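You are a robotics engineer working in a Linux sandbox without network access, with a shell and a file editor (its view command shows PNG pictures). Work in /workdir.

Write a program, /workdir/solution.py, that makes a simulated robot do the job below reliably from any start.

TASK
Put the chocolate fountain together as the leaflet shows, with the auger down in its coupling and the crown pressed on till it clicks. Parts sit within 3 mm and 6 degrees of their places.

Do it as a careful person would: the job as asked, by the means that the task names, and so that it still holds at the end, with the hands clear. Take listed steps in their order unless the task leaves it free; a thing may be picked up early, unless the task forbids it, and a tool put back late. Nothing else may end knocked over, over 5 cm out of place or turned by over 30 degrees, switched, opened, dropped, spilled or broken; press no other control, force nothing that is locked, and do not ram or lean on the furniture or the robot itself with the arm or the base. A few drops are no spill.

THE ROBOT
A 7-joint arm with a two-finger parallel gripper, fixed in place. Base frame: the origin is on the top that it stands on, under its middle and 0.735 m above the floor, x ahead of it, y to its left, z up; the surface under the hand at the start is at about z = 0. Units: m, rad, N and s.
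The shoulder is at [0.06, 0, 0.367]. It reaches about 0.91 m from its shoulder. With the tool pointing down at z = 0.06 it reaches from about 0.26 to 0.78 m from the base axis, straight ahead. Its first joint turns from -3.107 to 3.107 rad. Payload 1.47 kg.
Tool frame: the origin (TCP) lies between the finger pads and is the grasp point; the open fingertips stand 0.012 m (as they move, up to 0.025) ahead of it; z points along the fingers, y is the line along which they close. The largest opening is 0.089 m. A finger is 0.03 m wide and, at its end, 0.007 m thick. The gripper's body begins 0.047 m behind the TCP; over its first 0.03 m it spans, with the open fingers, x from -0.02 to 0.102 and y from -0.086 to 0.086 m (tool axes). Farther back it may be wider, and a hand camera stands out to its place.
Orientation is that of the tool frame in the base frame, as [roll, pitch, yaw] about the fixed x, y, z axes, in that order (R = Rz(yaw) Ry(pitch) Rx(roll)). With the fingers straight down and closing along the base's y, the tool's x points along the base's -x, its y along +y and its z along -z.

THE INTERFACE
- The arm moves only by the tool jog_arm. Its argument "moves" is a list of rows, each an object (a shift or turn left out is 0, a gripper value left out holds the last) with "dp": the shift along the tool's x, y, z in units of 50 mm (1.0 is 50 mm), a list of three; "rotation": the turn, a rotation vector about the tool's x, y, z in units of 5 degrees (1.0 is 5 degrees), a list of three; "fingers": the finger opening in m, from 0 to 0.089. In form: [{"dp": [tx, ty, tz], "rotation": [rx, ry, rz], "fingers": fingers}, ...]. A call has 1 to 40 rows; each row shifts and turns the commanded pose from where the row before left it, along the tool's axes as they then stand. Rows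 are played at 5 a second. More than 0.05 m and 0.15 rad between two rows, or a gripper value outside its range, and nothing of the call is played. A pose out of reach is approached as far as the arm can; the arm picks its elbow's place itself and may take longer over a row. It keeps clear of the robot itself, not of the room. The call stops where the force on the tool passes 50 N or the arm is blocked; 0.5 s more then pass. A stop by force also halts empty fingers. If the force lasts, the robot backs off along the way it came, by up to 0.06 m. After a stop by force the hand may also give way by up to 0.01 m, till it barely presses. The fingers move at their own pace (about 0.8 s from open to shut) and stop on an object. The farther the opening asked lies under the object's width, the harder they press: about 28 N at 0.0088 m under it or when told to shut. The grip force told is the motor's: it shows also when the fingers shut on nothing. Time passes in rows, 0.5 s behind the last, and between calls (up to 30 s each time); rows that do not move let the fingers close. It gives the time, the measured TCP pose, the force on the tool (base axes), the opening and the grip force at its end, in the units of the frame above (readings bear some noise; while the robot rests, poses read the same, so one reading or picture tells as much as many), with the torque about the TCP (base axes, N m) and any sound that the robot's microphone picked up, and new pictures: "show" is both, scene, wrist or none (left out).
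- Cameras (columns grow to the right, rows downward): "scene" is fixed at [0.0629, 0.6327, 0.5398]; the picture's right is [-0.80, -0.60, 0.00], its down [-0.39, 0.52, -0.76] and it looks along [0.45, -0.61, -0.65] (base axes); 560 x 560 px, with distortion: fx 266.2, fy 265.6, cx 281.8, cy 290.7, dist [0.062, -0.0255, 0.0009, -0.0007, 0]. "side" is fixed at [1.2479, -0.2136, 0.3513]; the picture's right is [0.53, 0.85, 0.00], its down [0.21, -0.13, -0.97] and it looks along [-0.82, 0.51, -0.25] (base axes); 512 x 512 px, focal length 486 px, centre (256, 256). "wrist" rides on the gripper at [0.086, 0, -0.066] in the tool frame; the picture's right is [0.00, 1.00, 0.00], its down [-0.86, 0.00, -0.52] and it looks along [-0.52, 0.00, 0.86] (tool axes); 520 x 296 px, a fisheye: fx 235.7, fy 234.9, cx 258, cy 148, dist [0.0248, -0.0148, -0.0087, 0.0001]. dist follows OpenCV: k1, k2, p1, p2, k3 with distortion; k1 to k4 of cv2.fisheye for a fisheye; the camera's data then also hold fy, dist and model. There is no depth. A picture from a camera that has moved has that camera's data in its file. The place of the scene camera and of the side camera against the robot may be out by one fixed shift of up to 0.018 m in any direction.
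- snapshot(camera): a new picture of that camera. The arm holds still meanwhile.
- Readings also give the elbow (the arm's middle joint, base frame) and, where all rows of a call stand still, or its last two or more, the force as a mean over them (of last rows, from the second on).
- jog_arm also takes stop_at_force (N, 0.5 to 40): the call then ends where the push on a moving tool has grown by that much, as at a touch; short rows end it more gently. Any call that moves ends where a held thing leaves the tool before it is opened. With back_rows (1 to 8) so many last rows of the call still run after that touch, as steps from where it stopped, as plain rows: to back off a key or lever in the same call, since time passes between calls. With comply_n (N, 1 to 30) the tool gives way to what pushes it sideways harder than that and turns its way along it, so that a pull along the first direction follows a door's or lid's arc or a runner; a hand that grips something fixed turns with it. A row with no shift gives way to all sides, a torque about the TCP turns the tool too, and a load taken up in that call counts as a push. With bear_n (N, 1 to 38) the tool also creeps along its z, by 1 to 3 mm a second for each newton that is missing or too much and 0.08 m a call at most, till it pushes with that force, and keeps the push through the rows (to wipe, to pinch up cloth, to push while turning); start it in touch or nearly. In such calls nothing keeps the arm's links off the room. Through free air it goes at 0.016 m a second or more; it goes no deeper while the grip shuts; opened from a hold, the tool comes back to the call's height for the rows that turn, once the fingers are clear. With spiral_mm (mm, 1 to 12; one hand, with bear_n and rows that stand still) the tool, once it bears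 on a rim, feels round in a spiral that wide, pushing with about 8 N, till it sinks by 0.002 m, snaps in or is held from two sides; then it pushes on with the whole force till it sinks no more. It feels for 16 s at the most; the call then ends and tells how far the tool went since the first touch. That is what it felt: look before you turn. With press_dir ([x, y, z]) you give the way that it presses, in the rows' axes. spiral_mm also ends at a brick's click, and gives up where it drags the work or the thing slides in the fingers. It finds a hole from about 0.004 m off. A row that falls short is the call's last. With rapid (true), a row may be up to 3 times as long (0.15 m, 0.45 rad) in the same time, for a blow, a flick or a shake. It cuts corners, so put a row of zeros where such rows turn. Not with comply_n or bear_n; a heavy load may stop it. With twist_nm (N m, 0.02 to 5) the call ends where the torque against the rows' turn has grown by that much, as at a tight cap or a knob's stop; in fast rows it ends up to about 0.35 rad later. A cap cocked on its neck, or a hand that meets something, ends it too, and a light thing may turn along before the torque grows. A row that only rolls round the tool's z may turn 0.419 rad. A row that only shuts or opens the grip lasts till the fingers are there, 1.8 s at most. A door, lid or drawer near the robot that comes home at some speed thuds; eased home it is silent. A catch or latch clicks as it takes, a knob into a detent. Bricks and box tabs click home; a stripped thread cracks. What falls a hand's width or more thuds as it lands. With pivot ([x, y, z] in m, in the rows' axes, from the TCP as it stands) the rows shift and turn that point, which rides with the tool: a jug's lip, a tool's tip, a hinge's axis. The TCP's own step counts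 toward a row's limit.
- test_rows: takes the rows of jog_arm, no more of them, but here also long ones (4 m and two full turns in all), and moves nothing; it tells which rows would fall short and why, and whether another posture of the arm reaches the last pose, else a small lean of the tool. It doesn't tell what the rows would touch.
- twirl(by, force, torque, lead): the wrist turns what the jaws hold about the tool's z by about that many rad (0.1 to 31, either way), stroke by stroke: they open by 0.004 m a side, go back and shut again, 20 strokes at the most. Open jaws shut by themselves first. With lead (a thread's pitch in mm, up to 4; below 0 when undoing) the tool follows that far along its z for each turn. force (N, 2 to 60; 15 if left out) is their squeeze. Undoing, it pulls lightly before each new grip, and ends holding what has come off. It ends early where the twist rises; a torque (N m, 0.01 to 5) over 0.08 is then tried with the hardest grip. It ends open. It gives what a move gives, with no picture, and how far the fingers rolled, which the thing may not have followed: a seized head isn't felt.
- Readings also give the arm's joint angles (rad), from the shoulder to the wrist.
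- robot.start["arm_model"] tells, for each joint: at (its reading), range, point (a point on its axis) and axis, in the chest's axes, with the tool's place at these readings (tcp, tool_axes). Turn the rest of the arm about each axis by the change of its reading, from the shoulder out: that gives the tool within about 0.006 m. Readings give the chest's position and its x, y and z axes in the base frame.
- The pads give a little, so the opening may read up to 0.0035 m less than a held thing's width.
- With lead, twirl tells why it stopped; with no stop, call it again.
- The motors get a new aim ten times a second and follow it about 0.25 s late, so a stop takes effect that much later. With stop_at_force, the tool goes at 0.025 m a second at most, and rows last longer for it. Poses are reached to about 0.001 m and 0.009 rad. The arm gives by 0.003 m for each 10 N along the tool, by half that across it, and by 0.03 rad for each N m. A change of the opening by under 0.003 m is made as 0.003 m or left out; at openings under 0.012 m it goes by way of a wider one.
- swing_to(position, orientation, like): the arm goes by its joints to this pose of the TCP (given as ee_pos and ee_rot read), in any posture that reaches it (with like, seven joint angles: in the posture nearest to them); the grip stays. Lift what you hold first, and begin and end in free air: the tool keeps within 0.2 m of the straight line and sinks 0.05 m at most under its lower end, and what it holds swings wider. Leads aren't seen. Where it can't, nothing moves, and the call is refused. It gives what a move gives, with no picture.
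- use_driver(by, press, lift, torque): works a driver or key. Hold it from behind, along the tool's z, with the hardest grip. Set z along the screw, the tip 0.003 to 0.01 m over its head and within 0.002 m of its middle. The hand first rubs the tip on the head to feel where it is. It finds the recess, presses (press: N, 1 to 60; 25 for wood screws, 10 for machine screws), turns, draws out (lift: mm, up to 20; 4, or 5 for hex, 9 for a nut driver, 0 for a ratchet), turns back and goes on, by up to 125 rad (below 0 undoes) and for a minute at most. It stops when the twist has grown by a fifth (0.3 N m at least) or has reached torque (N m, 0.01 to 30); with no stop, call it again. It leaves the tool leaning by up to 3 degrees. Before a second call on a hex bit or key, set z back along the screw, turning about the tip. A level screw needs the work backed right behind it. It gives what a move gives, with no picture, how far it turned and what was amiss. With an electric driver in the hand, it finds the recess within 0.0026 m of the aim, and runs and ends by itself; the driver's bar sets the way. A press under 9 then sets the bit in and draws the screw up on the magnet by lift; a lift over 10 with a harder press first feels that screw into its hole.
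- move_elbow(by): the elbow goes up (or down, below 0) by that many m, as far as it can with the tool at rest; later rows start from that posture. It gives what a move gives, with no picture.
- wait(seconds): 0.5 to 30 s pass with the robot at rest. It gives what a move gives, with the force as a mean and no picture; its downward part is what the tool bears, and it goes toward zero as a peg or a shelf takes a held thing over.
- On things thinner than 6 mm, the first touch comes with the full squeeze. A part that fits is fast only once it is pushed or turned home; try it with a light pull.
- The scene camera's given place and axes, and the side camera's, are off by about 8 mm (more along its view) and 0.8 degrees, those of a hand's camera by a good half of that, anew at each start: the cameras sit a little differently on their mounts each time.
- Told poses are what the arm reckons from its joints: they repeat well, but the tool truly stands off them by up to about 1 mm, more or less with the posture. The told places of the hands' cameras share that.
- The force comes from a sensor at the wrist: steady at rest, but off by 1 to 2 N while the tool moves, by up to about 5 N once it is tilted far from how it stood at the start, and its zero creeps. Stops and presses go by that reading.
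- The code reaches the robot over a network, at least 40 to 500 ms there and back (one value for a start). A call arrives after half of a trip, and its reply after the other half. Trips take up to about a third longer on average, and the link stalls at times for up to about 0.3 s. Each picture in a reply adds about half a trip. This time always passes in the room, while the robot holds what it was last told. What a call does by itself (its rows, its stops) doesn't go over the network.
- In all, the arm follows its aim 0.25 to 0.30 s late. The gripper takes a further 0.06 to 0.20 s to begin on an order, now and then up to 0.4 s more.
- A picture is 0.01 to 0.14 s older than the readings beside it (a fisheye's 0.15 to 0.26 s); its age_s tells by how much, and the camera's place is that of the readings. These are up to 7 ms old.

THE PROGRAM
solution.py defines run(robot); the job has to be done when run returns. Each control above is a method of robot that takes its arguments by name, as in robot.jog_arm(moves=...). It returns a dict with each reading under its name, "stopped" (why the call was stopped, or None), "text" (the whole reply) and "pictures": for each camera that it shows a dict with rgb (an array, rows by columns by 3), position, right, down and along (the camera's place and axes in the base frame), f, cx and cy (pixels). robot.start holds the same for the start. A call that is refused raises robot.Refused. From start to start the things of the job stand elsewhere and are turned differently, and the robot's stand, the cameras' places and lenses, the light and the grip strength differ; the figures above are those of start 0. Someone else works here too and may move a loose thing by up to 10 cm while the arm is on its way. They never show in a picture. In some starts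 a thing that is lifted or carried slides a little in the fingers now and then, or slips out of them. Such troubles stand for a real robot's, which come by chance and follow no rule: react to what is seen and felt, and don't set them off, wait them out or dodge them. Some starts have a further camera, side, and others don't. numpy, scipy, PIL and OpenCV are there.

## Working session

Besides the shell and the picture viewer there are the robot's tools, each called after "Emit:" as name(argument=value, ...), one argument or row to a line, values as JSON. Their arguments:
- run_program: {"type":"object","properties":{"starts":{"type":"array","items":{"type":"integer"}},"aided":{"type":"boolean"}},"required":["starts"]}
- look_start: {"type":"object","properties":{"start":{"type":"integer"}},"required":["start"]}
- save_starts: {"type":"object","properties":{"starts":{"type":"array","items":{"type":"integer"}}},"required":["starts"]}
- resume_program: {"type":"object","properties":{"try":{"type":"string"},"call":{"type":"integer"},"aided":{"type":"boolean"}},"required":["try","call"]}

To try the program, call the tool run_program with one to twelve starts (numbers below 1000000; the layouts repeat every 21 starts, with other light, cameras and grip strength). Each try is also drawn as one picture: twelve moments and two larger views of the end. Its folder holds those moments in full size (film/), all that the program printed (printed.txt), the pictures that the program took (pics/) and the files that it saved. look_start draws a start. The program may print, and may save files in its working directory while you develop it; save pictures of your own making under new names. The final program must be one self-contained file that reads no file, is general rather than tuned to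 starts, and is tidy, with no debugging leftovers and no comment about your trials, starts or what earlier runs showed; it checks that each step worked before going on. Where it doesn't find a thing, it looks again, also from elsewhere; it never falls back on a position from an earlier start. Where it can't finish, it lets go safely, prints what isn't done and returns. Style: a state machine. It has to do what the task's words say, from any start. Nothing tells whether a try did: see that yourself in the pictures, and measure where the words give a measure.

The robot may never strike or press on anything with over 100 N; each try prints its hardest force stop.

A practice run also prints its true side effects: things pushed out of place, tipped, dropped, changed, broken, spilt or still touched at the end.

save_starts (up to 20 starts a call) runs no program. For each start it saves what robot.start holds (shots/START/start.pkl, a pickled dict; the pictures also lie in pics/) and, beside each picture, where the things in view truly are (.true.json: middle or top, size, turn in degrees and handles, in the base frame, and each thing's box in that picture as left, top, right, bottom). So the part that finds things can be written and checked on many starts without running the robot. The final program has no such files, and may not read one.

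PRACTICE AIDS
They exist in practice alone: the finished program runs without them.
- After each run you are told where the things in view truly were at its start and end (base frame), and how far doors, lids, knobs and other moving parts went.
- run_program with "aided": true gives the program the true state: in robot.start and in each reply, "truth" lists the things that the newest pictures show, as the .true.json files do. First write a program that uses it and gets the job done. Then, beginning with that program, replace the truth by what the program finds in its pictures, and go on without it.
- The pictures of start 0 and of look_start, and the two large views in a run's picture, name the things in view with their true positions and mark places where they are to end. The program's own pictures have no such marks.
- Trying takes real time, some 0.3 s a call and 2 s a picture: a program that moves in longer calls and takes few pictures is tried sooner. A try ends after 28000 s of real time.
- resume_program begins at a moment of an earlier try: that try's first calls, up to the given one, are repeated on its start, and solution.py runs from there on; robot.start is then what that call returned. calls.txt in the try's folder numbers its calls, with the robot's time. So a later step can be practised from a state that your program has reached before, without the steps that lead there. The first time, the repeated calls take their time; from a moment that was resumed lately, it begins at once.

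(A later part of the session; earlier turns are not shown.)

Emit:
run_program(
  starts=[1,2,3,5,6,7],
  aided=true,
)

```text
start 1: the program ran to its end; ended at 345 s after 284 calls; force stops 0; side effects: none; picture: runs/011_start1/film.png
truly, at the start (base frame, m): chocolate fountain base middle [0.26, -0.41, 0.05], turned -90.0 degrees; fountain basin middle [0.301, -0.069, 0.023], turned -90.0 degrees; drive coupling middle [0.175, -0.16, 0.017], turned -90.0 degrees; auger middle [0.276, -0.221, 0.071], turned -90.0 degrees; fountain tower middle [0.356, -0.221, 0.084], turned -90.0 degrees; lump sieve middle [0.217, -0.686, 0.017], turned -90.0 degrees; large tier middle [0.334, -0.604, 0.019], turned -90.0 degrees; medium tier middle [0.345, -0.754, 0.019], turned -90.0 degrees; small tier middle [0.209, -0.58, 0.019], turned -90.0 degrees; fountain crown middle [0.216, -0.788, 0.019], turned -90.0 degrees; basin tray middle [0.281, -0.121, 0.008], turned -90.0 degrees; chocolate fountain leaflet middle [0.536, -0.452, 0.133], turned -89.0 degrees
truly, at the end (base frame, m): chocolate fountain base middle [0.26, -0.41, 0.05], turned -90.0 degrees; fountain basin middle [0.26, -0.41, 0.094], turned -30.0 degrees; drive coupling middle [0.26, -0.41, 0.1], turned 90.0 degrees; auger middle [0.26, -0.41, 0.168], turned -90.0 degrees; fountain tower middle [0.26, -0.41, 0.159], turned -105.0 degrees; lump sieve middle [0.26, -0.41, 0.092], turned 0.0 degrees; large tier middle [0.261, -0.41, 0.128], turned -90.0 degrees; medium tier middle [0.26, -0.41, 0.163], turned -75.0 degrees; small tier middle [0.26, -0.41, 0.2], turned -59.0 degrees; fountain crown middle [0.26, -0.41, 0.244], turned -45.0 degrees; chocolate fountain leaflet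 middle [0.536, -0.452, 0.133], turned -89.0 degrees; tier tray middle [0.285, -0.679, 0.006], turned -90.0 degrees; basin tray middle [0.281, -0.121, 0.008], turned -90.0 degrees
truly, parts that move: kitchen tap lever turns from 0 (shut) to 40 (open) degrees: -0 at the start, -0 to -0 on the way, -0 at the end; kitchen tap spout turns from 0 (shut) to 60 (open) degrees: 0 at the start, 0 to 0 on the way, 0 at the end

start 2: the program ran to its end; ended at 330 s after 269 calls; force stops 0; side effects: none; picture: runs/011_start2/film.png
truly, at the start (base frame, m): chocolate fountain base middle [0.41, 0.26, 0.05], turned 0.0 degrees; fountain basin middle [0.088, 0.307, 0.023], turned 0.0 degrees; drive coupling middle [0.239, 0.192, 0.017], turned -72.0 degrees; auger middle [0.24, 0.282, 0.071], turned 0.0 degrees; fountain tower middle [0.24, 0.362, 0.084], turned 0.0 degrees; lump sieve middle [0.677, 0.214, 0.017], turned 0.0 degrees; large tier middle [0.596, 0.332, 0.019], turned 0.0 degrees; medium tier middle [0.746, 0.342, 0.019], turned 0.0 degrees; small tier middle [0.571, 0.207, 0.019], turned 0.0 degrees; fountain crown middle [0.779, 0.212, 0.019], turned 0.0 degrees; tier tray middle [0.671, 0.282, 0.006], turned 0.0 degrees
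truly, at the end (base frame, m): chocolate fountain base middle [0.41, 0.26, 0.05], turned 0.0 degrees; fountain basin middle [0.41, 0.26, 0.094], turned -30.0 degrees; drive coupling middle [0.41, 0.26, 0.1], turned -90.0 degrees; auger middle [0.411, 0.26, 0.168], turned 0.0 degrees; fountain tower middle [0.411, 0.26, 0.159], turned -15.0 degrees; lump sieve middle [0.41, 0.261, 0.092], turned 45.0 degrees; large tier middle [0.41, 0.26, 0.128], turned 0.0 degrees; medium tier middle [0.41, 0.26, 0.163], turned 15.0 degrees; small tier middle [0.411, 0.26, 0.199], turned 45.0 degrees; fountain crown middle [0.411, 0.26, 0.244], turned 14.0 degrees; chocolate fountain leaflet middle [0.438, 0.539, 0.133], turned -3.0 degrees; tier tray middle [0.671, 0.282, 0.006], turned 0.0 degrees; basin tray middle [0.14, 0.287, 0.008], turned 0.0 degrees

start 3: the program ran to its end; ended at 333 s after 297 calls; force stops 0; side effects: none; picture: runs/011_start3/film.png
truly, at the start (base frame, m): chocolate fountain base middle [0.438, -0.071, 0.05], turned -45.0 degrees; fountain basin middle [0.244, 0.19, 0.023], turned -45.0 degrees; drive coupling middle [0.245, 0.013, 0.017], turned 14.0 degrees; auger middle [0.334, 0.065, 0.071], turned -45.0 degrees; fountain tower middle [0.39, 0.122, 0.084], turned -45.0 degrees; lump sieve middle [0.605, -0.295, 0.017], turned -45.0 degrees; large tier middle [0.631, -0.154, 0.019], turned -45.0 degrees; medium tier middle [0.744, -0.253, 0.019], turned -45.0 degrees; small tier middle [0.525, -0.225, 0.019], turned -45.0 degrees; fountain crown middle [0.675, -0.368, 0.019], turned -45.0 degrees; basin tray middle [0.267, 0.139, 0.008], turned -45.0 degrees; chocolate fountain leaflet middle [0.647, 0.105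, 0.133], turned -46.0 degrees
truly, at the end (base frame, m): chocolate fountain base middle [0.438, -0.071, 0.05], turned -45.0 degrees; fountain basin middle [0.438, -0.071, 0.094], turned 90.0 degrees; drive coupling middle [0.439, -0.071, 0.1], turned -135.0 degrees; auger middle [0.438, -0.071, 0.168], turned -45.0 degrees; fountain tower middle [0.438, -0.072, 0.159], turned -61.0 degrees; lump sieve middle [0.438, -0.071, 0.092], turned -16.0 degrees; large tier middle [0.438, -0.072, 0.127], turned -31.0 degrees; medium tier middle [0.437, -0.072, 0.164], turned -44.0 degrees; small tier middle [0.438, -0.072, 0.2], turned -18.0 degrees; fountain crown middle [0.438, -0.072, 0.244], turned -30.0 degrees; chocolate fountain leaflet middle [0.647, 0.105, 0.133], turned -46.0 degrees; basin tray middle [0.267, 0.139, 0.008], turned -45.0 degrees; tier tray middle [0.648, -0.243, 0.006], turned -45.0 degrees
truly, parts that move: kitchen tap lever turns from 0 (shut) to 40 (open) degrees: -0 at the start, -0 to -0 on the way, -0 at the end

start 5: the program ran to its end; ended at 204 s after 157 calls; force stops 0; side effects: fountain sieve is still touched; picture: runs/011_start5/film.png
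truly, at the start (base frame, m): chocolate fountain base middle [0.495, 0.127, 0.05], turned -135.0 degrees; fountain basin middle [0.757, 0.342, 0.023], turned -131.0 degrees; drive coupling middle [0.6, 0.362, 0.017], turned 117.0 degrees; auger middle [0.638, 0.244, 0.071], turned -131.0 degrees; fountain tower middle [0.698, 0.192, 0.084], turned -131.0 degrees; lump sieve middle [0.269, -0.025, 0.017], turned -138.0 degrees; large tier middle [0.408, -0.059, 0.019], turned -138.0 degrees; medium tier middle [0.303, -0.167, 0.019], turned -138.0 degrees; small tier middle [0.344, 0.051, 0.019], turned -138.0 degrees; fountain crown middle [0.192, -0.091, 0.019], turned -138.0 degrees; chocolate fountain leaflet middle [0.692, -0.069, 0.133], turned -133.0 degrees; tier tray middle [0.319, -0.072, 0.006], turned -138.0 degrees
truly, at the end (base frame, m): chocolate fountain base middle [0.571, 0.083, 0.05], turned -130.0 degrees; fountain basin middle [0.571, 0.084, 0.094], turned 138.0 degrees; drive coupling middle [0.571, 0.083, 0.1], turned 137.0 degrees; auger middle [0.571, 0.083, 0.168], turned -135.0 degrees; fountain tower middle [0.571, 0.084, 0.159], turned -147.0 degrees; lump sieve middle [0.578, 0.312, 0.252], turned -79.0 degrees; large tier middle [0.408, -0.059, 0.019], turned -138.0 degrees; medium tier middle [0.303, -0.167, 0.019], turned -138.0 degrees; small tier middle [0.344, 0.051, 0.019], turned -138.0 degrees; fountain crown middle [0.192, -0.091, 0.019], turned -138.0 degrees; basin tray middle [0.708, 0.316, 0.008], turned -131.0 degrees; chocolate fountain leaflet middle [0.692, -0.069, 0.133], turned -133.0 degrees
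truly, parts that move: kitchen tap lever turns from 0 (shut) to 40 (open) degrees: -0 at the start, -0 to -0 on the way, -0 at the end

start 6: the program ran to its end; ended at 201 s after 152 calls; force stops 0; side effects: fountain sieve is still touched; picture: runs/011_start6/film.png
truly, at the start (base frame, m): chocolate fountain base middle [0.49, -0.21, 0.05], turned -180.0 degrees; fountain basin middle [0.812, -0.257, 0.023], turned 180.0 degrees; drive coupling middle [0.693, -0.154, 0.017], turned 8.0 degrees; auger middle [0.66, -0.232, 0.071], turned 180.0 degrees; fountain tower middle [0.66, -0.312, 0.084], turned 180.0 degrees; lump sieve middle [0.214, -0.169, 0.017], turned 180.0 degrees; large tier middle [0.295, -0.287, 0.019], turned 180.0 degrees; medium tier middle [0.145, -0.297, 0.019], turned -180.0 degrees; small tier middle [0.32, -0.162, 0.019], turned -180.0 degrees; fountain crown middle [0.112, -0.167, 0.019], turned -180.0 degrees; tier tray middle [0.22, -0.237, 0.006], turned -180.0 degrees; basin tray middle [0.76, -0.237, 0.008], turned 180.0 degrees
truly, at the end (base frame, m): chocolate fountain base middle [0.489, -0.209, 0.05], turned -179.0 degrees; fountain basin middle [0.489, -0.209, 0.094], turned 74.0 degrees; drive coupling middle [0.489, -0.209, 0.1], turned 0.0 degrees; auger middle [0.489, -0.209, 0.168], turned 180.0 degrees; fountain tower middle [0.488, -0.208, 0.159], turned -171.0 degrees; lump sieve middle [0.672, -0.15, 0.359], turned -125.0 degrees; large tier middle [0.295, -0.287, 0.019], turned -180.0 degrees; medium tier middle [0.145, -0.297, 0.019], turned -180.0 degrees; small tier middle [0.32, -0.162, 0.019], turned -180.0 degrees; fountain crown middle [0.112, -0.167, 0.019],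 turned -180.0 degrees; basin tray middle [0.76, -0.237, 0.008], turned -180.0 degrees
truly, parts that move: kitchen tap lever turns from 0 (shut) to 40 (open) degrees: -0 at the start, -0 to -0 on the way, -0 at the end

start 7: the program ran to its end; ended at 53 s after 47 calls; force stops 0; side effects: none; picture: runs/011_start7/film.png
truly, at the start (base frame, m): chocolate fountain base middle [0.51, 0.21, 0.05], turned 0.0 degrees; fountain basin middle [0.188, 0.257, 0.023], turned 0.0 degrees; drive coupling middle [0.289, 0.135, 0.017], turned 142.0 degrees; auger middle [0.34, 0.232, 0.071], turned 0.0 degrees; fountain tower middle [0.34, 0.312, 0.084], turned 0.0 degrees; lump sieve middle [0.779, 0.161, 0.017], turned 2.0 degrees; large tier middle [0.695, 0.277, 0.019], turned 2.0 degrees; medium tier middle [0.845, 0.291, 0.019], turned 2.0 degrees; small tier middle [0.674, 0.152, 0.019], turned 2.0 degrees; fountain crown middle [0.882, 0.162, 0.019], turned 2.0 degrees; chocolate fountain leaflet middle [0.496, 0.488, 0.133], turned 2.0 degrees; basin tray middle [0.24, 0.237, 0.008], turned 0.0 degrees; kitchen tap lever middle [0.478, 0.725, 0.247], turned to -0.0 degrees (shut 0.0, open 40.0)
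truly, at the end (base frame, m): chocolate fountain base middle [0.51, 0.21, 0.05], turned 0.0 degrees; fountain basin middle [0.206, 0.286, 0.023], turned 15.0 degrees; drive coupling middle [0.289, 0.135, 0.017], turned 142.0 degrees; auger middle [0.34, 0.232, 0.071], turned 0.0 degrees; fountain tower middle [0.34, 0.312, 0.084], turned 0.0 degrees; lump sieve middle [0.779, 0.161, 0.017], turned 2.0 degrees; large tier middle [0.695, 0.277, 0.019], turned 2.0 degrees; medium tier middle [0.845, 0.291, 0.019], turned 2.0 degrees; small tier middle [0.674, 0.152, 0.019], turned 2.0 degrees; fountain crown middle [0.882, 0.162, 0.019], turned 2.0 degrees; chocolate fountain leaflet middle [0.496, 0.488, 0.133], turned 2.0 degrees; tier tray middle [0.772, 0.229, 0.006], turned 2.0 degrees; basin tray middle [0.24, 0.237, 0.008], turned 0.0 degrees
truly, parts that move: kitchen tap lever turns from 0 (shut) to 40 (open) degrees: -0 at the start, -0 to -0 on the way, -0 at the end
```

```bash
cd /workdir; for d in $(ls -d runs/* | tail -6); do echo == $d; grep "EVENT\|REFUSED" $d/log.txt | cut -c1-220 | head -14; done
```

```text
== runs/011_start1
  REFUSED swing_to [-0.086, 0.005, -0.36, 2.489, 1.754, -0.201, -1.297] -> [-1.2226  0.0286  0.      2.4654  0.9483  0.5287 -1.7692] [ 0.2597 -0.4099  0.2108] it found no way there; nothing moved
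  REFUSED swing_to [-0.086, 0.005, -0.36, 2.489, 1.754, -0.201, -1.297] -> [-1.2648  0.2129  0.      2.3693  0.9624  0.6199 -2.0841] [ 0.2597 -0.41    0.1608] it found no way there; nothing moved
  REFUSED swing_to [-0.086, 0.005, -0.36, 2.489, 1.754, -0.201, -1.297] -> [-1.3038  0.2699  0.      2.2706  0.7978  0.7732 -2.1978] [ 0.2597 -0.4101  0.1608] it found no way there; nothing moved
  REFUSED swing_to [-0.086, 0.005, -0.36, 2.489, 1.754, -0.201, -1.297] -> [-1.3178  0.3348  0.      2.1586  0.6532  0.9152 -2.3174] [ 0.2597 -0.4101  0.1608] it found no way there; nothing moved
  REFUSED swing_to [-0.876, 0.349, 0.122, 2.091, 2.864, -0.916, -0.567] -> [-1.0282  0.2592  0.061   2.2265  1.6663 -0.1788 -1.0703] [ 0.2629 -0.5     0.2224] it found no way there; nothing moved
  REFUSED swing_to [-0.876, 0.349, 0.122, 2.091, 2.864, -0.916, -0.567] -> [-0.9499  0.2691  0.061   2.1028  1.2985  0.0385  0.8572] [ 0.3944 -0.5129  0.2762] it found no way there; nothing moved
  REFUSED swing_to [-0.876, 0.349, 0.122, 2.091, 2.864, -0.916, -0.567] -> [-0.9943  0.236   0.061   2.286   1.2471 -0.2969  0.1149] [ 0.2735 -0.5176  0.2569] it found no way there; nothing moved
  REFUSED swing_to [-0.876, 0.349, 0.122, 2.091, 2.864, -0.916, -0.567] -> [-1.02    0.3041  0.061   2.0454  1.4888  0.1052 -1.6818] [ 0.3752 -0.5352  0.2698] it found no way there; nothing moved
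EVENT press 18 snap
EVENT finished
== runs/011_start2
  REFUSED swing_to [0.164, 0.061, -0.03, 2.658, -2.297, -0.723, 0.658] -> [ 0.6876 -0.1034  0.      2.6004 -0.9828  0.3913  1.5643] [0.4077 0.26   0.2233] it found no way there; nothing moved
  REFUSED swing_to [0.164, 0.061, -0.03, 2.658, -2.297, -0.723, 0.658] -> [ 0.3295  0.0047 -0.015   2.5842 -0.7075 -0.0584 -0.5698] [0.5032 0.206  0.2391] it found no way there; nothing moved
  REFUSED swing_to [0.164, 0.061, -0.03, 2.658, -2.297, -0.723, 0.658] -> [ 0.4915  0.1866 -0.015   2.3075 -1.3301  0.2835  1.6121] [0.5301 0.2468 0.2135] it found no way there; nothing moved
  REFUSED swing_to [0.164, 0.061, -0.03, 2.658, -2.297, -0.723, 0.658] -> [ 0.3351  0.2183 -0.015   2.256  -1.0239  0.3312 -1.0414] [0.5786 0.1643 0.2153] it found no way there; nothing moved
EVENT moved crown 262 327.6 [0.413, 0.262, 0.245] [0.41, 0.26, 0.244] 14.0 14.0 0 tcp [0.4141, 0.2624, 0.2811]
EVENT press 26 snap
EVENT finished
== runs/011_start3
  REFUSED swing_to [0.55, -0.051, -0.021, 2.552, 1.815, -0.305, -1.183] -> [-0.2565 -0.2177  0.      2.7442  1.0335  0.4219 -1.7009] [ 0.4379 -0.0712  0.2108] it found no way there; nothing moved
  REFUSED swing_to [0.55, -0.051, -0.021, 2.552, 1.815, -0.305, -1.183] -> [-0.3166  0.003   0.      2.6479  1.1328  0.5151 -2.1188] [ 0.438  -0.0712  0.1608] it found no way there; nothing moved
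  REFUSED swing_to [0.55, -0.051, -0.021, 2.552, 1.815, -0.305, -1.183] -> [-0.3793  0.0552  0.      2.5684  0.9333  0.6634 -2.221 ] [ 0.438  -0.0712  0.1608] it found no way there; nothing moved
  REFUSED swing_to [0.55, -0.051, -0.021, 2.552, 1.815, -0.305, -1.183] -> [-0.4094  0.1178  0.      2.4724  0.7638  0.7967 -2.3309] [ 0.4381 -0.0712  0.1608] it found no way there; nothing moved
EVENT moved medium 197 234.2 [0.744, -0.253, 0.019] [0.692, -0.215, 0.019] -45.0 -45.0 0 tcp [0.7412, -0.2568, 0.0641]
EVENT moved medium 198 235.2 [0.692, -0.215, 0.019] [0.67, -0.199, 0.019] -45.0 -45.0 0 tcp [0.741, -0.2556, 0.0528]
EVENT inhand medium 202 240.2 [-32.4653  -0.2982  38.0273] tilt 0 [0.67, -0.199, 0.019] gap 0.0685 None
EVENT missed medium
EVENT press 10 snap
EVENT finished
== runs/011_start5
EVENT moved base 14 21.0 [0.495, 0.127, 0.05] [0.546, 0.098, 0.05] -135.0 -132.0 0 tcp [0.4536, 0.1683, 0.1287]
EVENT moved base 15 22.3 [0.546, 0.098, 0.05] [0.571, 0.083, 0.05] -132.0 -130.0 0 tcp [0.4537, 0.1682, 0.1285]
  REFUSED swing_to [0.682, 0.297, 0.08, 2.175, 1.304, -0.326, 0.408] -> [0.6713 0.165  0.0203 1.8938 0.0833 0.6574 1.0669] [0.5252 0.3948 0.3624] it found no way there; nothing moved
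  REFUSED swing_to [0.682, 0.297, 0.08, 2.175, 1.304, -0.326, 0.408] -> [0.6406 0.3002 0.04   1.9591 0.1515 0.6495 1.276 ] [0.5039 0.3769 0.2522] it found no way there; nothing moved
  REFUSED swing_to [0.682, 0.297, 0.08, 2.175, 1.304, -0.326, 0.408] -> [0.6294 0.4014 0.04   1.8062 0.2049 0.7682 1.2983] [0.5171 0.3919 0.2467] it found no way there; nothing moved
EVENT TROUBLE no posture
== runs/011_start6
EVENT inhand basin 31 41.8 [-2.1255 -0.217   3.2763] tilt 0 [0.812, -0.257, 0.069] gap 0.0567 None
EVENT inhand basin 34 46.4 [-1.3159  0.5711  3.7449] tilt 0 [0.489, -0.21, 0.241] gap 0.0567 None
EVENT inhand basin 44 73.3 [ 1.5587 -0.0424 -2.3349] tilt 0 [0.489, -0.209, 0.094] gap 0.0567 None
  REFUSED swing_to [0.031, 0.246, -0.042, 2.4, 2.236, -1.372, -0.438] -> [-0.442   0.2581 -0.021   2.1591  1.6019  0.1065 -1.3629] [ 0.5546 -0.3022  0.2413] it found no way there; nothing moved
  REFUSED swing_to [-0.019, 0.187, 0.007, 2.143, 1.19, -0.401, 0.356] -> [ 0.0084  0.248  -0.0157  1.932   0.1426  0.6907  1.2949] [0.648  0.0097 0.2891] it found no way there; nothing moved
  REFUSED swing_to [-0.019, 0.187, 0.007, 2.143, 1.19, -0.401, 0.356] -> [-0.0268  0.2921  0.0047  1.905   0.5266  0.3948  1.0001] [ 0.7134 -0.0021  0.3266] it found no way there; nothing moved
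  REFUSED swing_to [-0.019, 0.187, 0.007, 2.143, 1.19, -0.401, 0.356] -> [-0.0468  0.3619  0.0047  1.7906  0.5558  0.4714  1.019 ] [ 0.7339 -0.0051  0.3278] it found no way there; nothing moved
  REFUSED swing_to [-0.019, 0.187, 0.007, 2.143, 1.19, -0.401, 0.356] -> [0.0019 0.1556 0.0035 2.0615 0.0819 0.5772 1.2622] [0.633  0.0089 0.298 ] it found no way there; nothing moved
  REFUSED swing_to [-0.019, 0.187, 0.007, 2.143, 1.19, -0.401, 0.356] -> [-0.4682  0.1414  0.0035  2.1503  1.1555  0.4866 -0.942 ] [ 0.5978 -0.2201  0.2999] it found no way there; nothing moved
EVENT TROUBLE no posture
== runs/011_start7
EVENT inhand basin 27 31.5 [2.8977 0.658  3.5032] tilt 24 [0.184, 0.258, 0.072] gap 0.0587 None
EVENT inhand basin 30 34.0 [-56.8865   4.9707  75.7882] tilt 8 [0.203, 0.287, 0.032] gap 0.0468 the held thing left the tool; the commanded pose is now the measured one
EVENT inhand basin 31 35.4 [-56.3061  -7.2665  93.188 ] tilt 0 [0.206, 0.286, 0.023] gap 0.0468 None
EVENT inhand basin 32 37.7 [  86.8102 -301.3886   17.9654] tilt 0 [0.206, 0.286, 0.023] gap 0.0468 None
EVENT inhand basin 33 39.5 [ 25.8034  -0.9676 -42.9483] tilt 0 [0.206, 0.286, 0.023] gap 0.0468 None
EVENT inhand basin 37 41.8 [ 13.5516   0.4172 -22.0808] tilt 0 [0.206, 0.286, 0.023] gap 0.0468 None
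EVENT inhand basin 40 46.3 [ 16.7367  -0.6487 -27.4723] tilt 0 [0.206, 0.286, 0.023] gap 0.0472 None
EVENT TROUBLE not seated basin
```

```bash
cd /workdir; ls; ls src dev runs; cat src/00_head.py; cat src/20_arm.py
```

```text
dev
m1.png
m2.png
mont.py
pics
runs
shots
solution.py
src
start0
t1.py
t2.py
tr.py
tr.txt
dev:
cam.py
e1.py
e2.py
e3.py
e4.py
e5.py
kin0.py
lib0.py
m1.py
m_common.py

runs:
003_start1
004_start1
005_start1
006_start1
007_start0
008_start0
009_start0
010_start0
011_start1
011_start2
011_start3
011_start5
011_start6
011_start7

src:
00_head.py
20_arm.py
"""Puts the chocolate fountain together in the order of its leaflet."""
from dataclasses import dataclass

import cv2
import numpy as np
from scipy.optimize import least_squares
from scipy.spatial.transform import Rotation

UP = np.array([0.0, 0.0, 1.0])


class Trouble(Exception):
    """A step did not work; the state machine decides how to go on."""


def turn(vector):
    return Rotation.from_rotvec(vector).as_matrix()


def turn_vector(matrix):
    return Rotation.from_matrix(matrix).as_rotvec()


def level(angle):
    return np.array([np.cos(angle), np.sin(angle), 0.0])


def wrap(angle, period=2 * np.pi):
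    return (angle + period / 2) % period - period / 2


def at_height(place, z):
    return np.array([place[0], place[1], z])


def flat_distance(a, b):
    return float(np.hypot(a[0] - b[0], a[1] - b[1]))


def tool_axes(heading, lean):
    """Tool axes with the camera toward `heading` and the fingers leaning that way by `lean`."""
    x = np.cos(lean) * level(heading) + np.sin(lean) * UP
    z = np.sin(lean) * level(heading) - np.cos(lean) * UP
    return np.column_stack([x, np.cross(z, x), z])


# ---------------------------------------------------------------- the arm and the room

OPEN = 0.089
PAD_HALF_WIDTH = 0.015
CAMERA_IN_TOOL = np.array([0.086, 0.0, -0.066])
# Balls (x, y, z, radius in tool axes) that cover the gripper's body, linkage, rear box and camera.
HAND_BALLS = np.array(
    [(0, y, z, r) for y in (-0.027, 0, 0.027) for z, r in ((-0.069, 0.027), (-0.1, 0.031), (-0.135, 0.036))]
    + [(0, y, -0.056, 0.014) for y in (-0.069, 0.069)]
    + [(-0.045, y, z, 0.015) for y in (-0.009, 0.009) for z in (-0.089, -0.11)]
    + [(0.09, 0, -0.081, 0.022), (0.06, 0, -0.1, 0.009), (0, 0, -0.175, 0.04)])
PLATE = np.array([[-0.15, -0.128, 0.065], [0.137, 0.222, 0.103]])
ROBOT_POSTS = [(0.06, 0.0, 0.066, 0.0, 0.43), (-0.11, 0.18, 0.04, 0.0, 1.2)]


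def fingertip(gap):
    """How far the fingertips stand ahead of the TCP; they swing forward as they close."""
    return 0.012 + np.sqrt(0.055 ** 2 - (0.0355 - (OPEN - gap) / 2) ** 2) - 0.042


def finger_balls(gap):
    tip = fingertip(gap)
    return np.array([(x, side * (gap / 2 + out), tip - back, r) for side in (-1, 1)
                     for x, out, back, r in ((-0.009, 0.003, 0.006, 0.008), (0.009, 0.003, 0.006, 0.008),
                                             (0, 0.008, 0.025, 0.014), (0, 0.01, 0.047, 0.014))])


class Chain:
    """Kinematics of the arm for many postures at once."""

    def __init__(self, start):
        model, chest = start["arm_model"], np.array(start["chest position"])
        self.zero = np.array(model["at"])
        self.low, self.high = np.array(model["range"]).T
        self.points = np.array(model["point"]) + chest
        self.axes = np.array(model["axis"]) / np.linalg.norm(model["axis"], axis=1)[:, None]
        self.tcp = np.array(model["tcp"]) + chest
        self.tool = Rotation.from_matrix(np.array(model["tool_axes"]).T).as_matrix()
        self.shoulder = self.points[0]

    def forward(self, joints):
        """TCP, tool axes, joint points and joint axes of each posture."""
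        joints = np.atleast_2d(joints)
        rot, shift = np.tile(np.eye(3), (len(joints), 1, 1)), np.zeros((len(joints), 3))
        points, axes = [], []
        for point, axis, angle in zip(self.points, self.axes, (joints - self.zero).T):
            points.append(rot @ point + shift)
            axes.append(rot @ axis)
            rot = rot @ turn(np.outer(angle, axis))
            shift = points[-1] - rot @ point
        return rot @ self.tcp + shift, rot @ self.tool, np.stack(points, 1), np.stack(axes, 1)

    def solve(self, places, axes, seeds, rounds=30):
        """Postures near the seeds, with the third joint kept, and whether each reaches its pose."""
        joints = np.array(seeds, float)
        for _ in range(rounds):
            tcp, tool, points, joint_axes = self.forward(joints)
            error = np.hstack([places - tcp, 0.3 * turn_vector(axes @ tool.transpose(0, 2, 1))])
            columns = np.concatenate([np.cross(joint_axes, tcp[:, None] - points), 0.3 * joint_axes], 2)
            columns[:, 2] = 0
            normal = columns.transpose(0, 2, 1) @ columns + 5e-5 * np.eye(6)
            step = (columns @ np.linalg.solve(normal, error[..., None]))[..., 0]
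            step /= np.maximum(1, np.abs(step).max(1, keepdims=True) / 0.5)
            joints = np.clip(joints + step, self.low + 0.05, self.high - 0.05)
        return joints, np.linalg.norm(error, axis=1) < 5e-4

    def seeds(self, place):
        away = place - self.shoulder
        azimuth = np.arctan2(away[1], away[0])
        return [(azimuth, 0.4, 0, 1.8, *wrist) for wrist in
                ((0, 0.9, 0), (1.2, 0.9, 1), (-1.2, 0.9, -1), (0, 1.2, 2.4), (0, 1.2, -2.4), (0, -0.6, 0))]

    def strain(self, joints):
        """A cost that grows near joint limits, a stretched elbow and a straight wrist."""
        room = np.minimum(joints - self.low, self.high - joints).min(-1)
        return (4 * np.maximum(0, 0.4 - room) + 3 * np.maximum(0, 0.95 - joints[..., 3])
                + 2 * np.maximum(0, 0.35 - np.abs(joints[..., 5])) + 1.0 * (joints[..., 5] < 0))

    @staticmethod
    def link_balls(tool, points, axes):
        """Balls over the wrist (the first three), the forearm and the elbow."""
        wrist, knee = points[:, 4], points[:, 6] - 0.097 * tool[:, :, 2]
        centres = [(knee + points[:, 6]) / 2, knee, wrist]
        centres += [wrist - back * axes[:, 4] for back in (0.06, 0.12, 0.18, 0.24, 0.3)] + [points[:, 3]]
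        return np.stack(centres, 1), np.array([0.042, 0.048, 0.065, 0.06, 0.052, 0.052, 0.055, 0.06, 0.075])


def post_gaps(centres, posts):
    """Distances from points to the nearest of some upright cylinders (x, y, radius, foot, top)."""
    if not posts:
        return np.full(centres.shape[:-1], 1.0)
    x, y, radius, foot, top = np.array(posts).T
    side = np.hypot(centres[..., :1] - x, centres[..., 1:2] - y) - radius
    above = np.maximum(centres[..., 2:] - top, foot - centres[..., 2:])
    outside = np.hypot(np.maximum(side, 0), np.maximum(above, 0))
    return (outside + np.minimum(np.maximum(side, above), 0)).min(-1)


@dataclass
class Room:
    """What the arm has to keep clear of."""
    posts: list
    work: list
    leaflet: tuple = None

    def gaps(self, centres, with_work=True):
        gaps = post_gaps(centres, self.posts + (self.work if with_work else []))
        beyond = np.maximum(PLATE[0] - centres, centres - PLATE[1])
        gaps = np.minimum(gaps, np.linalg.norm(np.maximum(beyond, 0), axis=-1) + np.minimum(beyond.max(-1), 0))
        if self.leaflet is not None:
            foot, back = self.leaflet
            depth, z = (centres - foot) @ back, centres[..., 2]
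            board = np.maximum(0.45 * z - 0.89 * depth, z - 0.275)
            gaps = np.minimum(gaps, np.minimum(board, 0.24 - depth))
        return gaps


class Arm:
    """Moves the robot and plans clear ways for it."""

    def __init__(self, robot):
        self.robot, self.chain = robot, Chain(robot.start)
        self.load = np.zeros((0, 4))
        self.read(robot.start)
        self.aim = self.place, self.axes

    def read(self, reply):
        self.reply = reply
        self.place = np.array(reply["ee_pos"])
        self.axes = Rotation.from_euler("xyz", reply["ee_rot"]).as_matrix()
        self.joints = np.array(reply["joint angles"])
        self.force = np.array(reply["force"])
        self.gap = reply["finger_gap"]

    # ---- planning

    def clearance(self, joints, room, gap=None, at_work=False, loaded=True):
        """The least free room of each posture. At work, the hand may touch what it works on."""
        tcp, tool, points, axes = self.chain.forward(joints)
        links, link_radii = self.chain.link_balls(tool, points, axes)
        balls = np.vstack([HAND_BALLS, finger_balls(self.gap if gap is None else gap)])
        balls = np.vstack([balls, self.load]) if loaded else balls
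        hand = tcp[:, None] + balls[:, :3] @ tool.transpose(0, 2, 1)
        lifted = len(HAND_BALLS) if at_work else len(balls)
        gaps = [room.gaps(links) - link_radii, links[..., 2] - link_radii,
                post_gaps(links[:, :3], ROBOT_POSTS) - link_radii[:3],
                post_gaps(links, ROBOT_POSTS[1:]) - link_radii,
                room.gaps(hand, not at_work) - balls[:, 3], post_gaps(hand, ROBOT_POSTS) - balls[:, 3],
                (hand[..., 2] - balls[:, 3])[:, :lifted]]
        return np.hstack(gaps).min(1)

    def postures(self, routes, room, costs=0.0, gap=None, at_work=True, least=0.002):
        """Ranks routes (lists of tool poses) and returns (route number, first posture), best first."""
        seeds = np.array([self.chain.seeds(route[0][0]) for route in routes])
        which = np.repeat(np.arange(len(routes)), seeds.shape[1])
        joints = seeds.reshape(-1, 7)
        cost = np.broadcast_to(costs, len(routes))[which].astype(float)
        free, strain, first = np.ones(len(which)), np.zeros(len(which)), None
        for stage in range(len(routes[0])):
            places = np.array([routes[k][stage][0] for k in which])
            axes = np.array([routes[k][stage][1] for k in which])
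            before = joints
            joints, good = self.chain.solve(places, axes, joints, 15 if stage else 35)
            free = np.minimum(free, self.clearance(joints, room, gap, at_work))
            strain = np.maximum(strain, self.chain.strain(joints))
            good &= free > least
            if stage:
                good &= np.abs(joints - before).max(1) < 0.9
            else:
                first = joints
            which, joints, cost, free, strain, first = (v[good] for v in (which, joints, cost, free, strain, first))
            if not len(which):
                return []
        cost += strain + 60 * np.maximum(0, 0.025 - free) + 0.06 * np.abs(first - self.joints).sum(1)
        ranked, seen = [], set()
        for k in np.argsort(cost):
            key = which[k], tuple(np.round(first[k], 1))
            if key not in seen:
                seen.add(key)
                ranked.append((which[k], first[k]))
        return ranked

    def raised(self, joints, rise):
        """A posture with the tool higher up, drawn in or out as far as that takes."""
        tcp, tool, _, _ = self.chain.forward(joints)
        out = at_height(tcp[0] - self.chain.shoulder, 0)
        places = tcp + rise * UP + np.outer([0, -0.06, 0.06, -0.12, 0.12, -0.2], out / np.linalg.norm(out))
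        found, good = self.chain.solve(places, np.repeat(tool, len(places), 0), np.tile(joints, (len(places), 1)))
        good &= self.chain.strain(found) < self.chain.strain(joints) + 0.5
        return found[good][0] if good.any() else joints

    def way_to(self, goal, room):
        """Postures that lead to the goal, as low as the things in the way allow."""
        rises = (0, 0.05, 0.1, 0.16, 0.23, 0.3)
        ups, downs = ([self.raised(end, rise) if rise else end for rise in rises] for end in (self.joints, goal))
        wanted = min(0.025, self.clearance(np.array([self.joints, goal]), room).min() - 0.002)
        best = -1.0, None
        for i, j in sorted(np.ndindex(len(rises), len(rises)), key=sum):
            way = [self.joints] + [ups[i]] * (i > 0) + [downs[j]] * (j > 0) + [goal]
            legs = [np.linspace(a, b, 3 + int(np.abs(b - a).max() / 0.05)) for a, b in zip(way, way[1:])]
            joints = np.vstack(legs)
            tcp = self.chain.forward(joints)[0]
            from_ends = np.minimum(*(np.linalg.norm(tcp - tcp[end], axis=1) for end in (0, -1)))
            spare = (self.clearance(joints, room) - np.minimum(0.025, wanted + 0.2 * from_ends)).min()
            if spare >= 0:
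                return way[1:]
            best = max(best, (spare, way[1:]), key=lambda entry: entry[0])
        if best[0] < -0.012:
            raise Trouble("no clear way for the arm")
        return best[1]

    # ---- moving

    def travel(self, goal, room):
        """Swings to a posture, in legs short enough to stay on the checked way."""
        for corner in self.way_to(goal, room):
            start = self.joints
            tcp = self.chain.forward(np.linspace(start, corner, 9))[0]
            bow = np.linalg.norm(tcp - np.linspace(tcp[0], tcp[-1], 9), axis=1).max()
            sag = min(tcp[0, 2], tcp[-1, 2]) - tcp[:, 2].min()
            legs = 1 + int(np.sqrt(max(bow / 0.08, sag / 0.025)))
            for joints in np.linspace(start, corner, legs + 1)[1:]:
                self.swing(joints)

    def swing(self, joints):
        tcp, tool, _, _ = self.chain.forward(joints)
        try:
            reply = self.robot.swing_to(position=tcp[0].tolist(), like=joints.tolist(),
                                        orientation=Rotation.from_matrix(tool[0]).as_euler("xyz").tolist())
        except self.robot.Refused as refusal:
            raise Trouble(f"the arm refused a swing: {refusal}") from None
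        self.read(reply)
        self.aim = tcp[0], tool[0]
        if reply["stopped"]:
            self.aim = self.place, self.axes
            raise Trouble(f"a swing was stopped: {reply['stopped']}")

    @staticmethod
    def row(start, end):
        return {"dp": (start[1].T @ (end[0] - start[0]) / 0.05).tolist(),
                "rotation": (np.degrees(turn_vector(start[1].T @ end[1])) / 5).tolist()}

    def rows_to(self, place, axes, step):
        shift, spin = place - self.aim[0], turn_vector(self.aim[1].T @ axes)
        count = 1 + int(max(np.linalg.norm(shift) / step, np.linalg.norm(spin) / 0.1))
        poses = [(self.aim[0] + shift * s, self.aim[1] @ turn(spin * s)) for s in np.linspace(0, 1, count + 1)]
        return [self.row(a, b) for a, b in zip(poses, poses[1:])]

    def can_follow(self, poses):
        """Asks the robot whether it could jog through these poses from here."""
        poses = [self.aim] + list(poses)
        reply = self.robot.test_rows(moves=[self.row(a, b) for a, b in zip(poses, poses[1:])])
        return "would fall short" not in reply

    def jog(self, rows, **options):
        self.read(self.robot.jog_arm(moves=rows, show="none", **options))
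        return self.reply["stopped"]

    def move(self, place, axes=None, step=0.03, **options):
        """A straight move; returns why it was stopped, or None."""
        axes = self.aim[1] if axes is None else axes
        rows = self.rows_to(place, axes, max(step, np.linalg.norm(place - self.aim[0]) / 38))
        stopped = self.jog(rows, **options)
        astray = stopped or "comply_n" in options or np.linalg.norm(self.place - place) > 0.004
        self.aim = (self.place, self.axes) if astray else (np.array(place), axes)
        return stopped

    def shift(self, by, **options):
        return self.move(self.aim[0] + by, **options)

    def fingers(self, gap):
        self.jog([{"fingers": float(np.clip(gap, 0, OPEN))}] * 2)

    def rest(self, seconds=0.5):
        self.read(self.robot.wait(seconds=seconds))
        self.force = np.array(self.reply.get("mean force", self.reply["force"]))

    def bring(self, point, target, axes=None, within=0.0003, tries=6):
        """Brings a point that rides with the tool to a target, against the play of the joints."""
        axes = self.aim[1] if axes is None else axes
        self.move(target - axes @ point, axes, step=0.015)
        for _ in range(tries):
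            error = target - self.place - self.axes @ point
            if np.hypot(error[0], error[1]) < within and abs(error[2]) < 0.001:
                break
            self.shift(0.7 * error)

    def bear(self, force, seconds=1.0, **options):
        """Presses straight down with a force."""
        down = (self.aim[1].T @ -UP).tolist()
        stopped = self.jog([{}] * int(5 * seconds), bear_n=force, press_dir=down, **options)
        self.aim = self.place, self.axes
        return stopped
```

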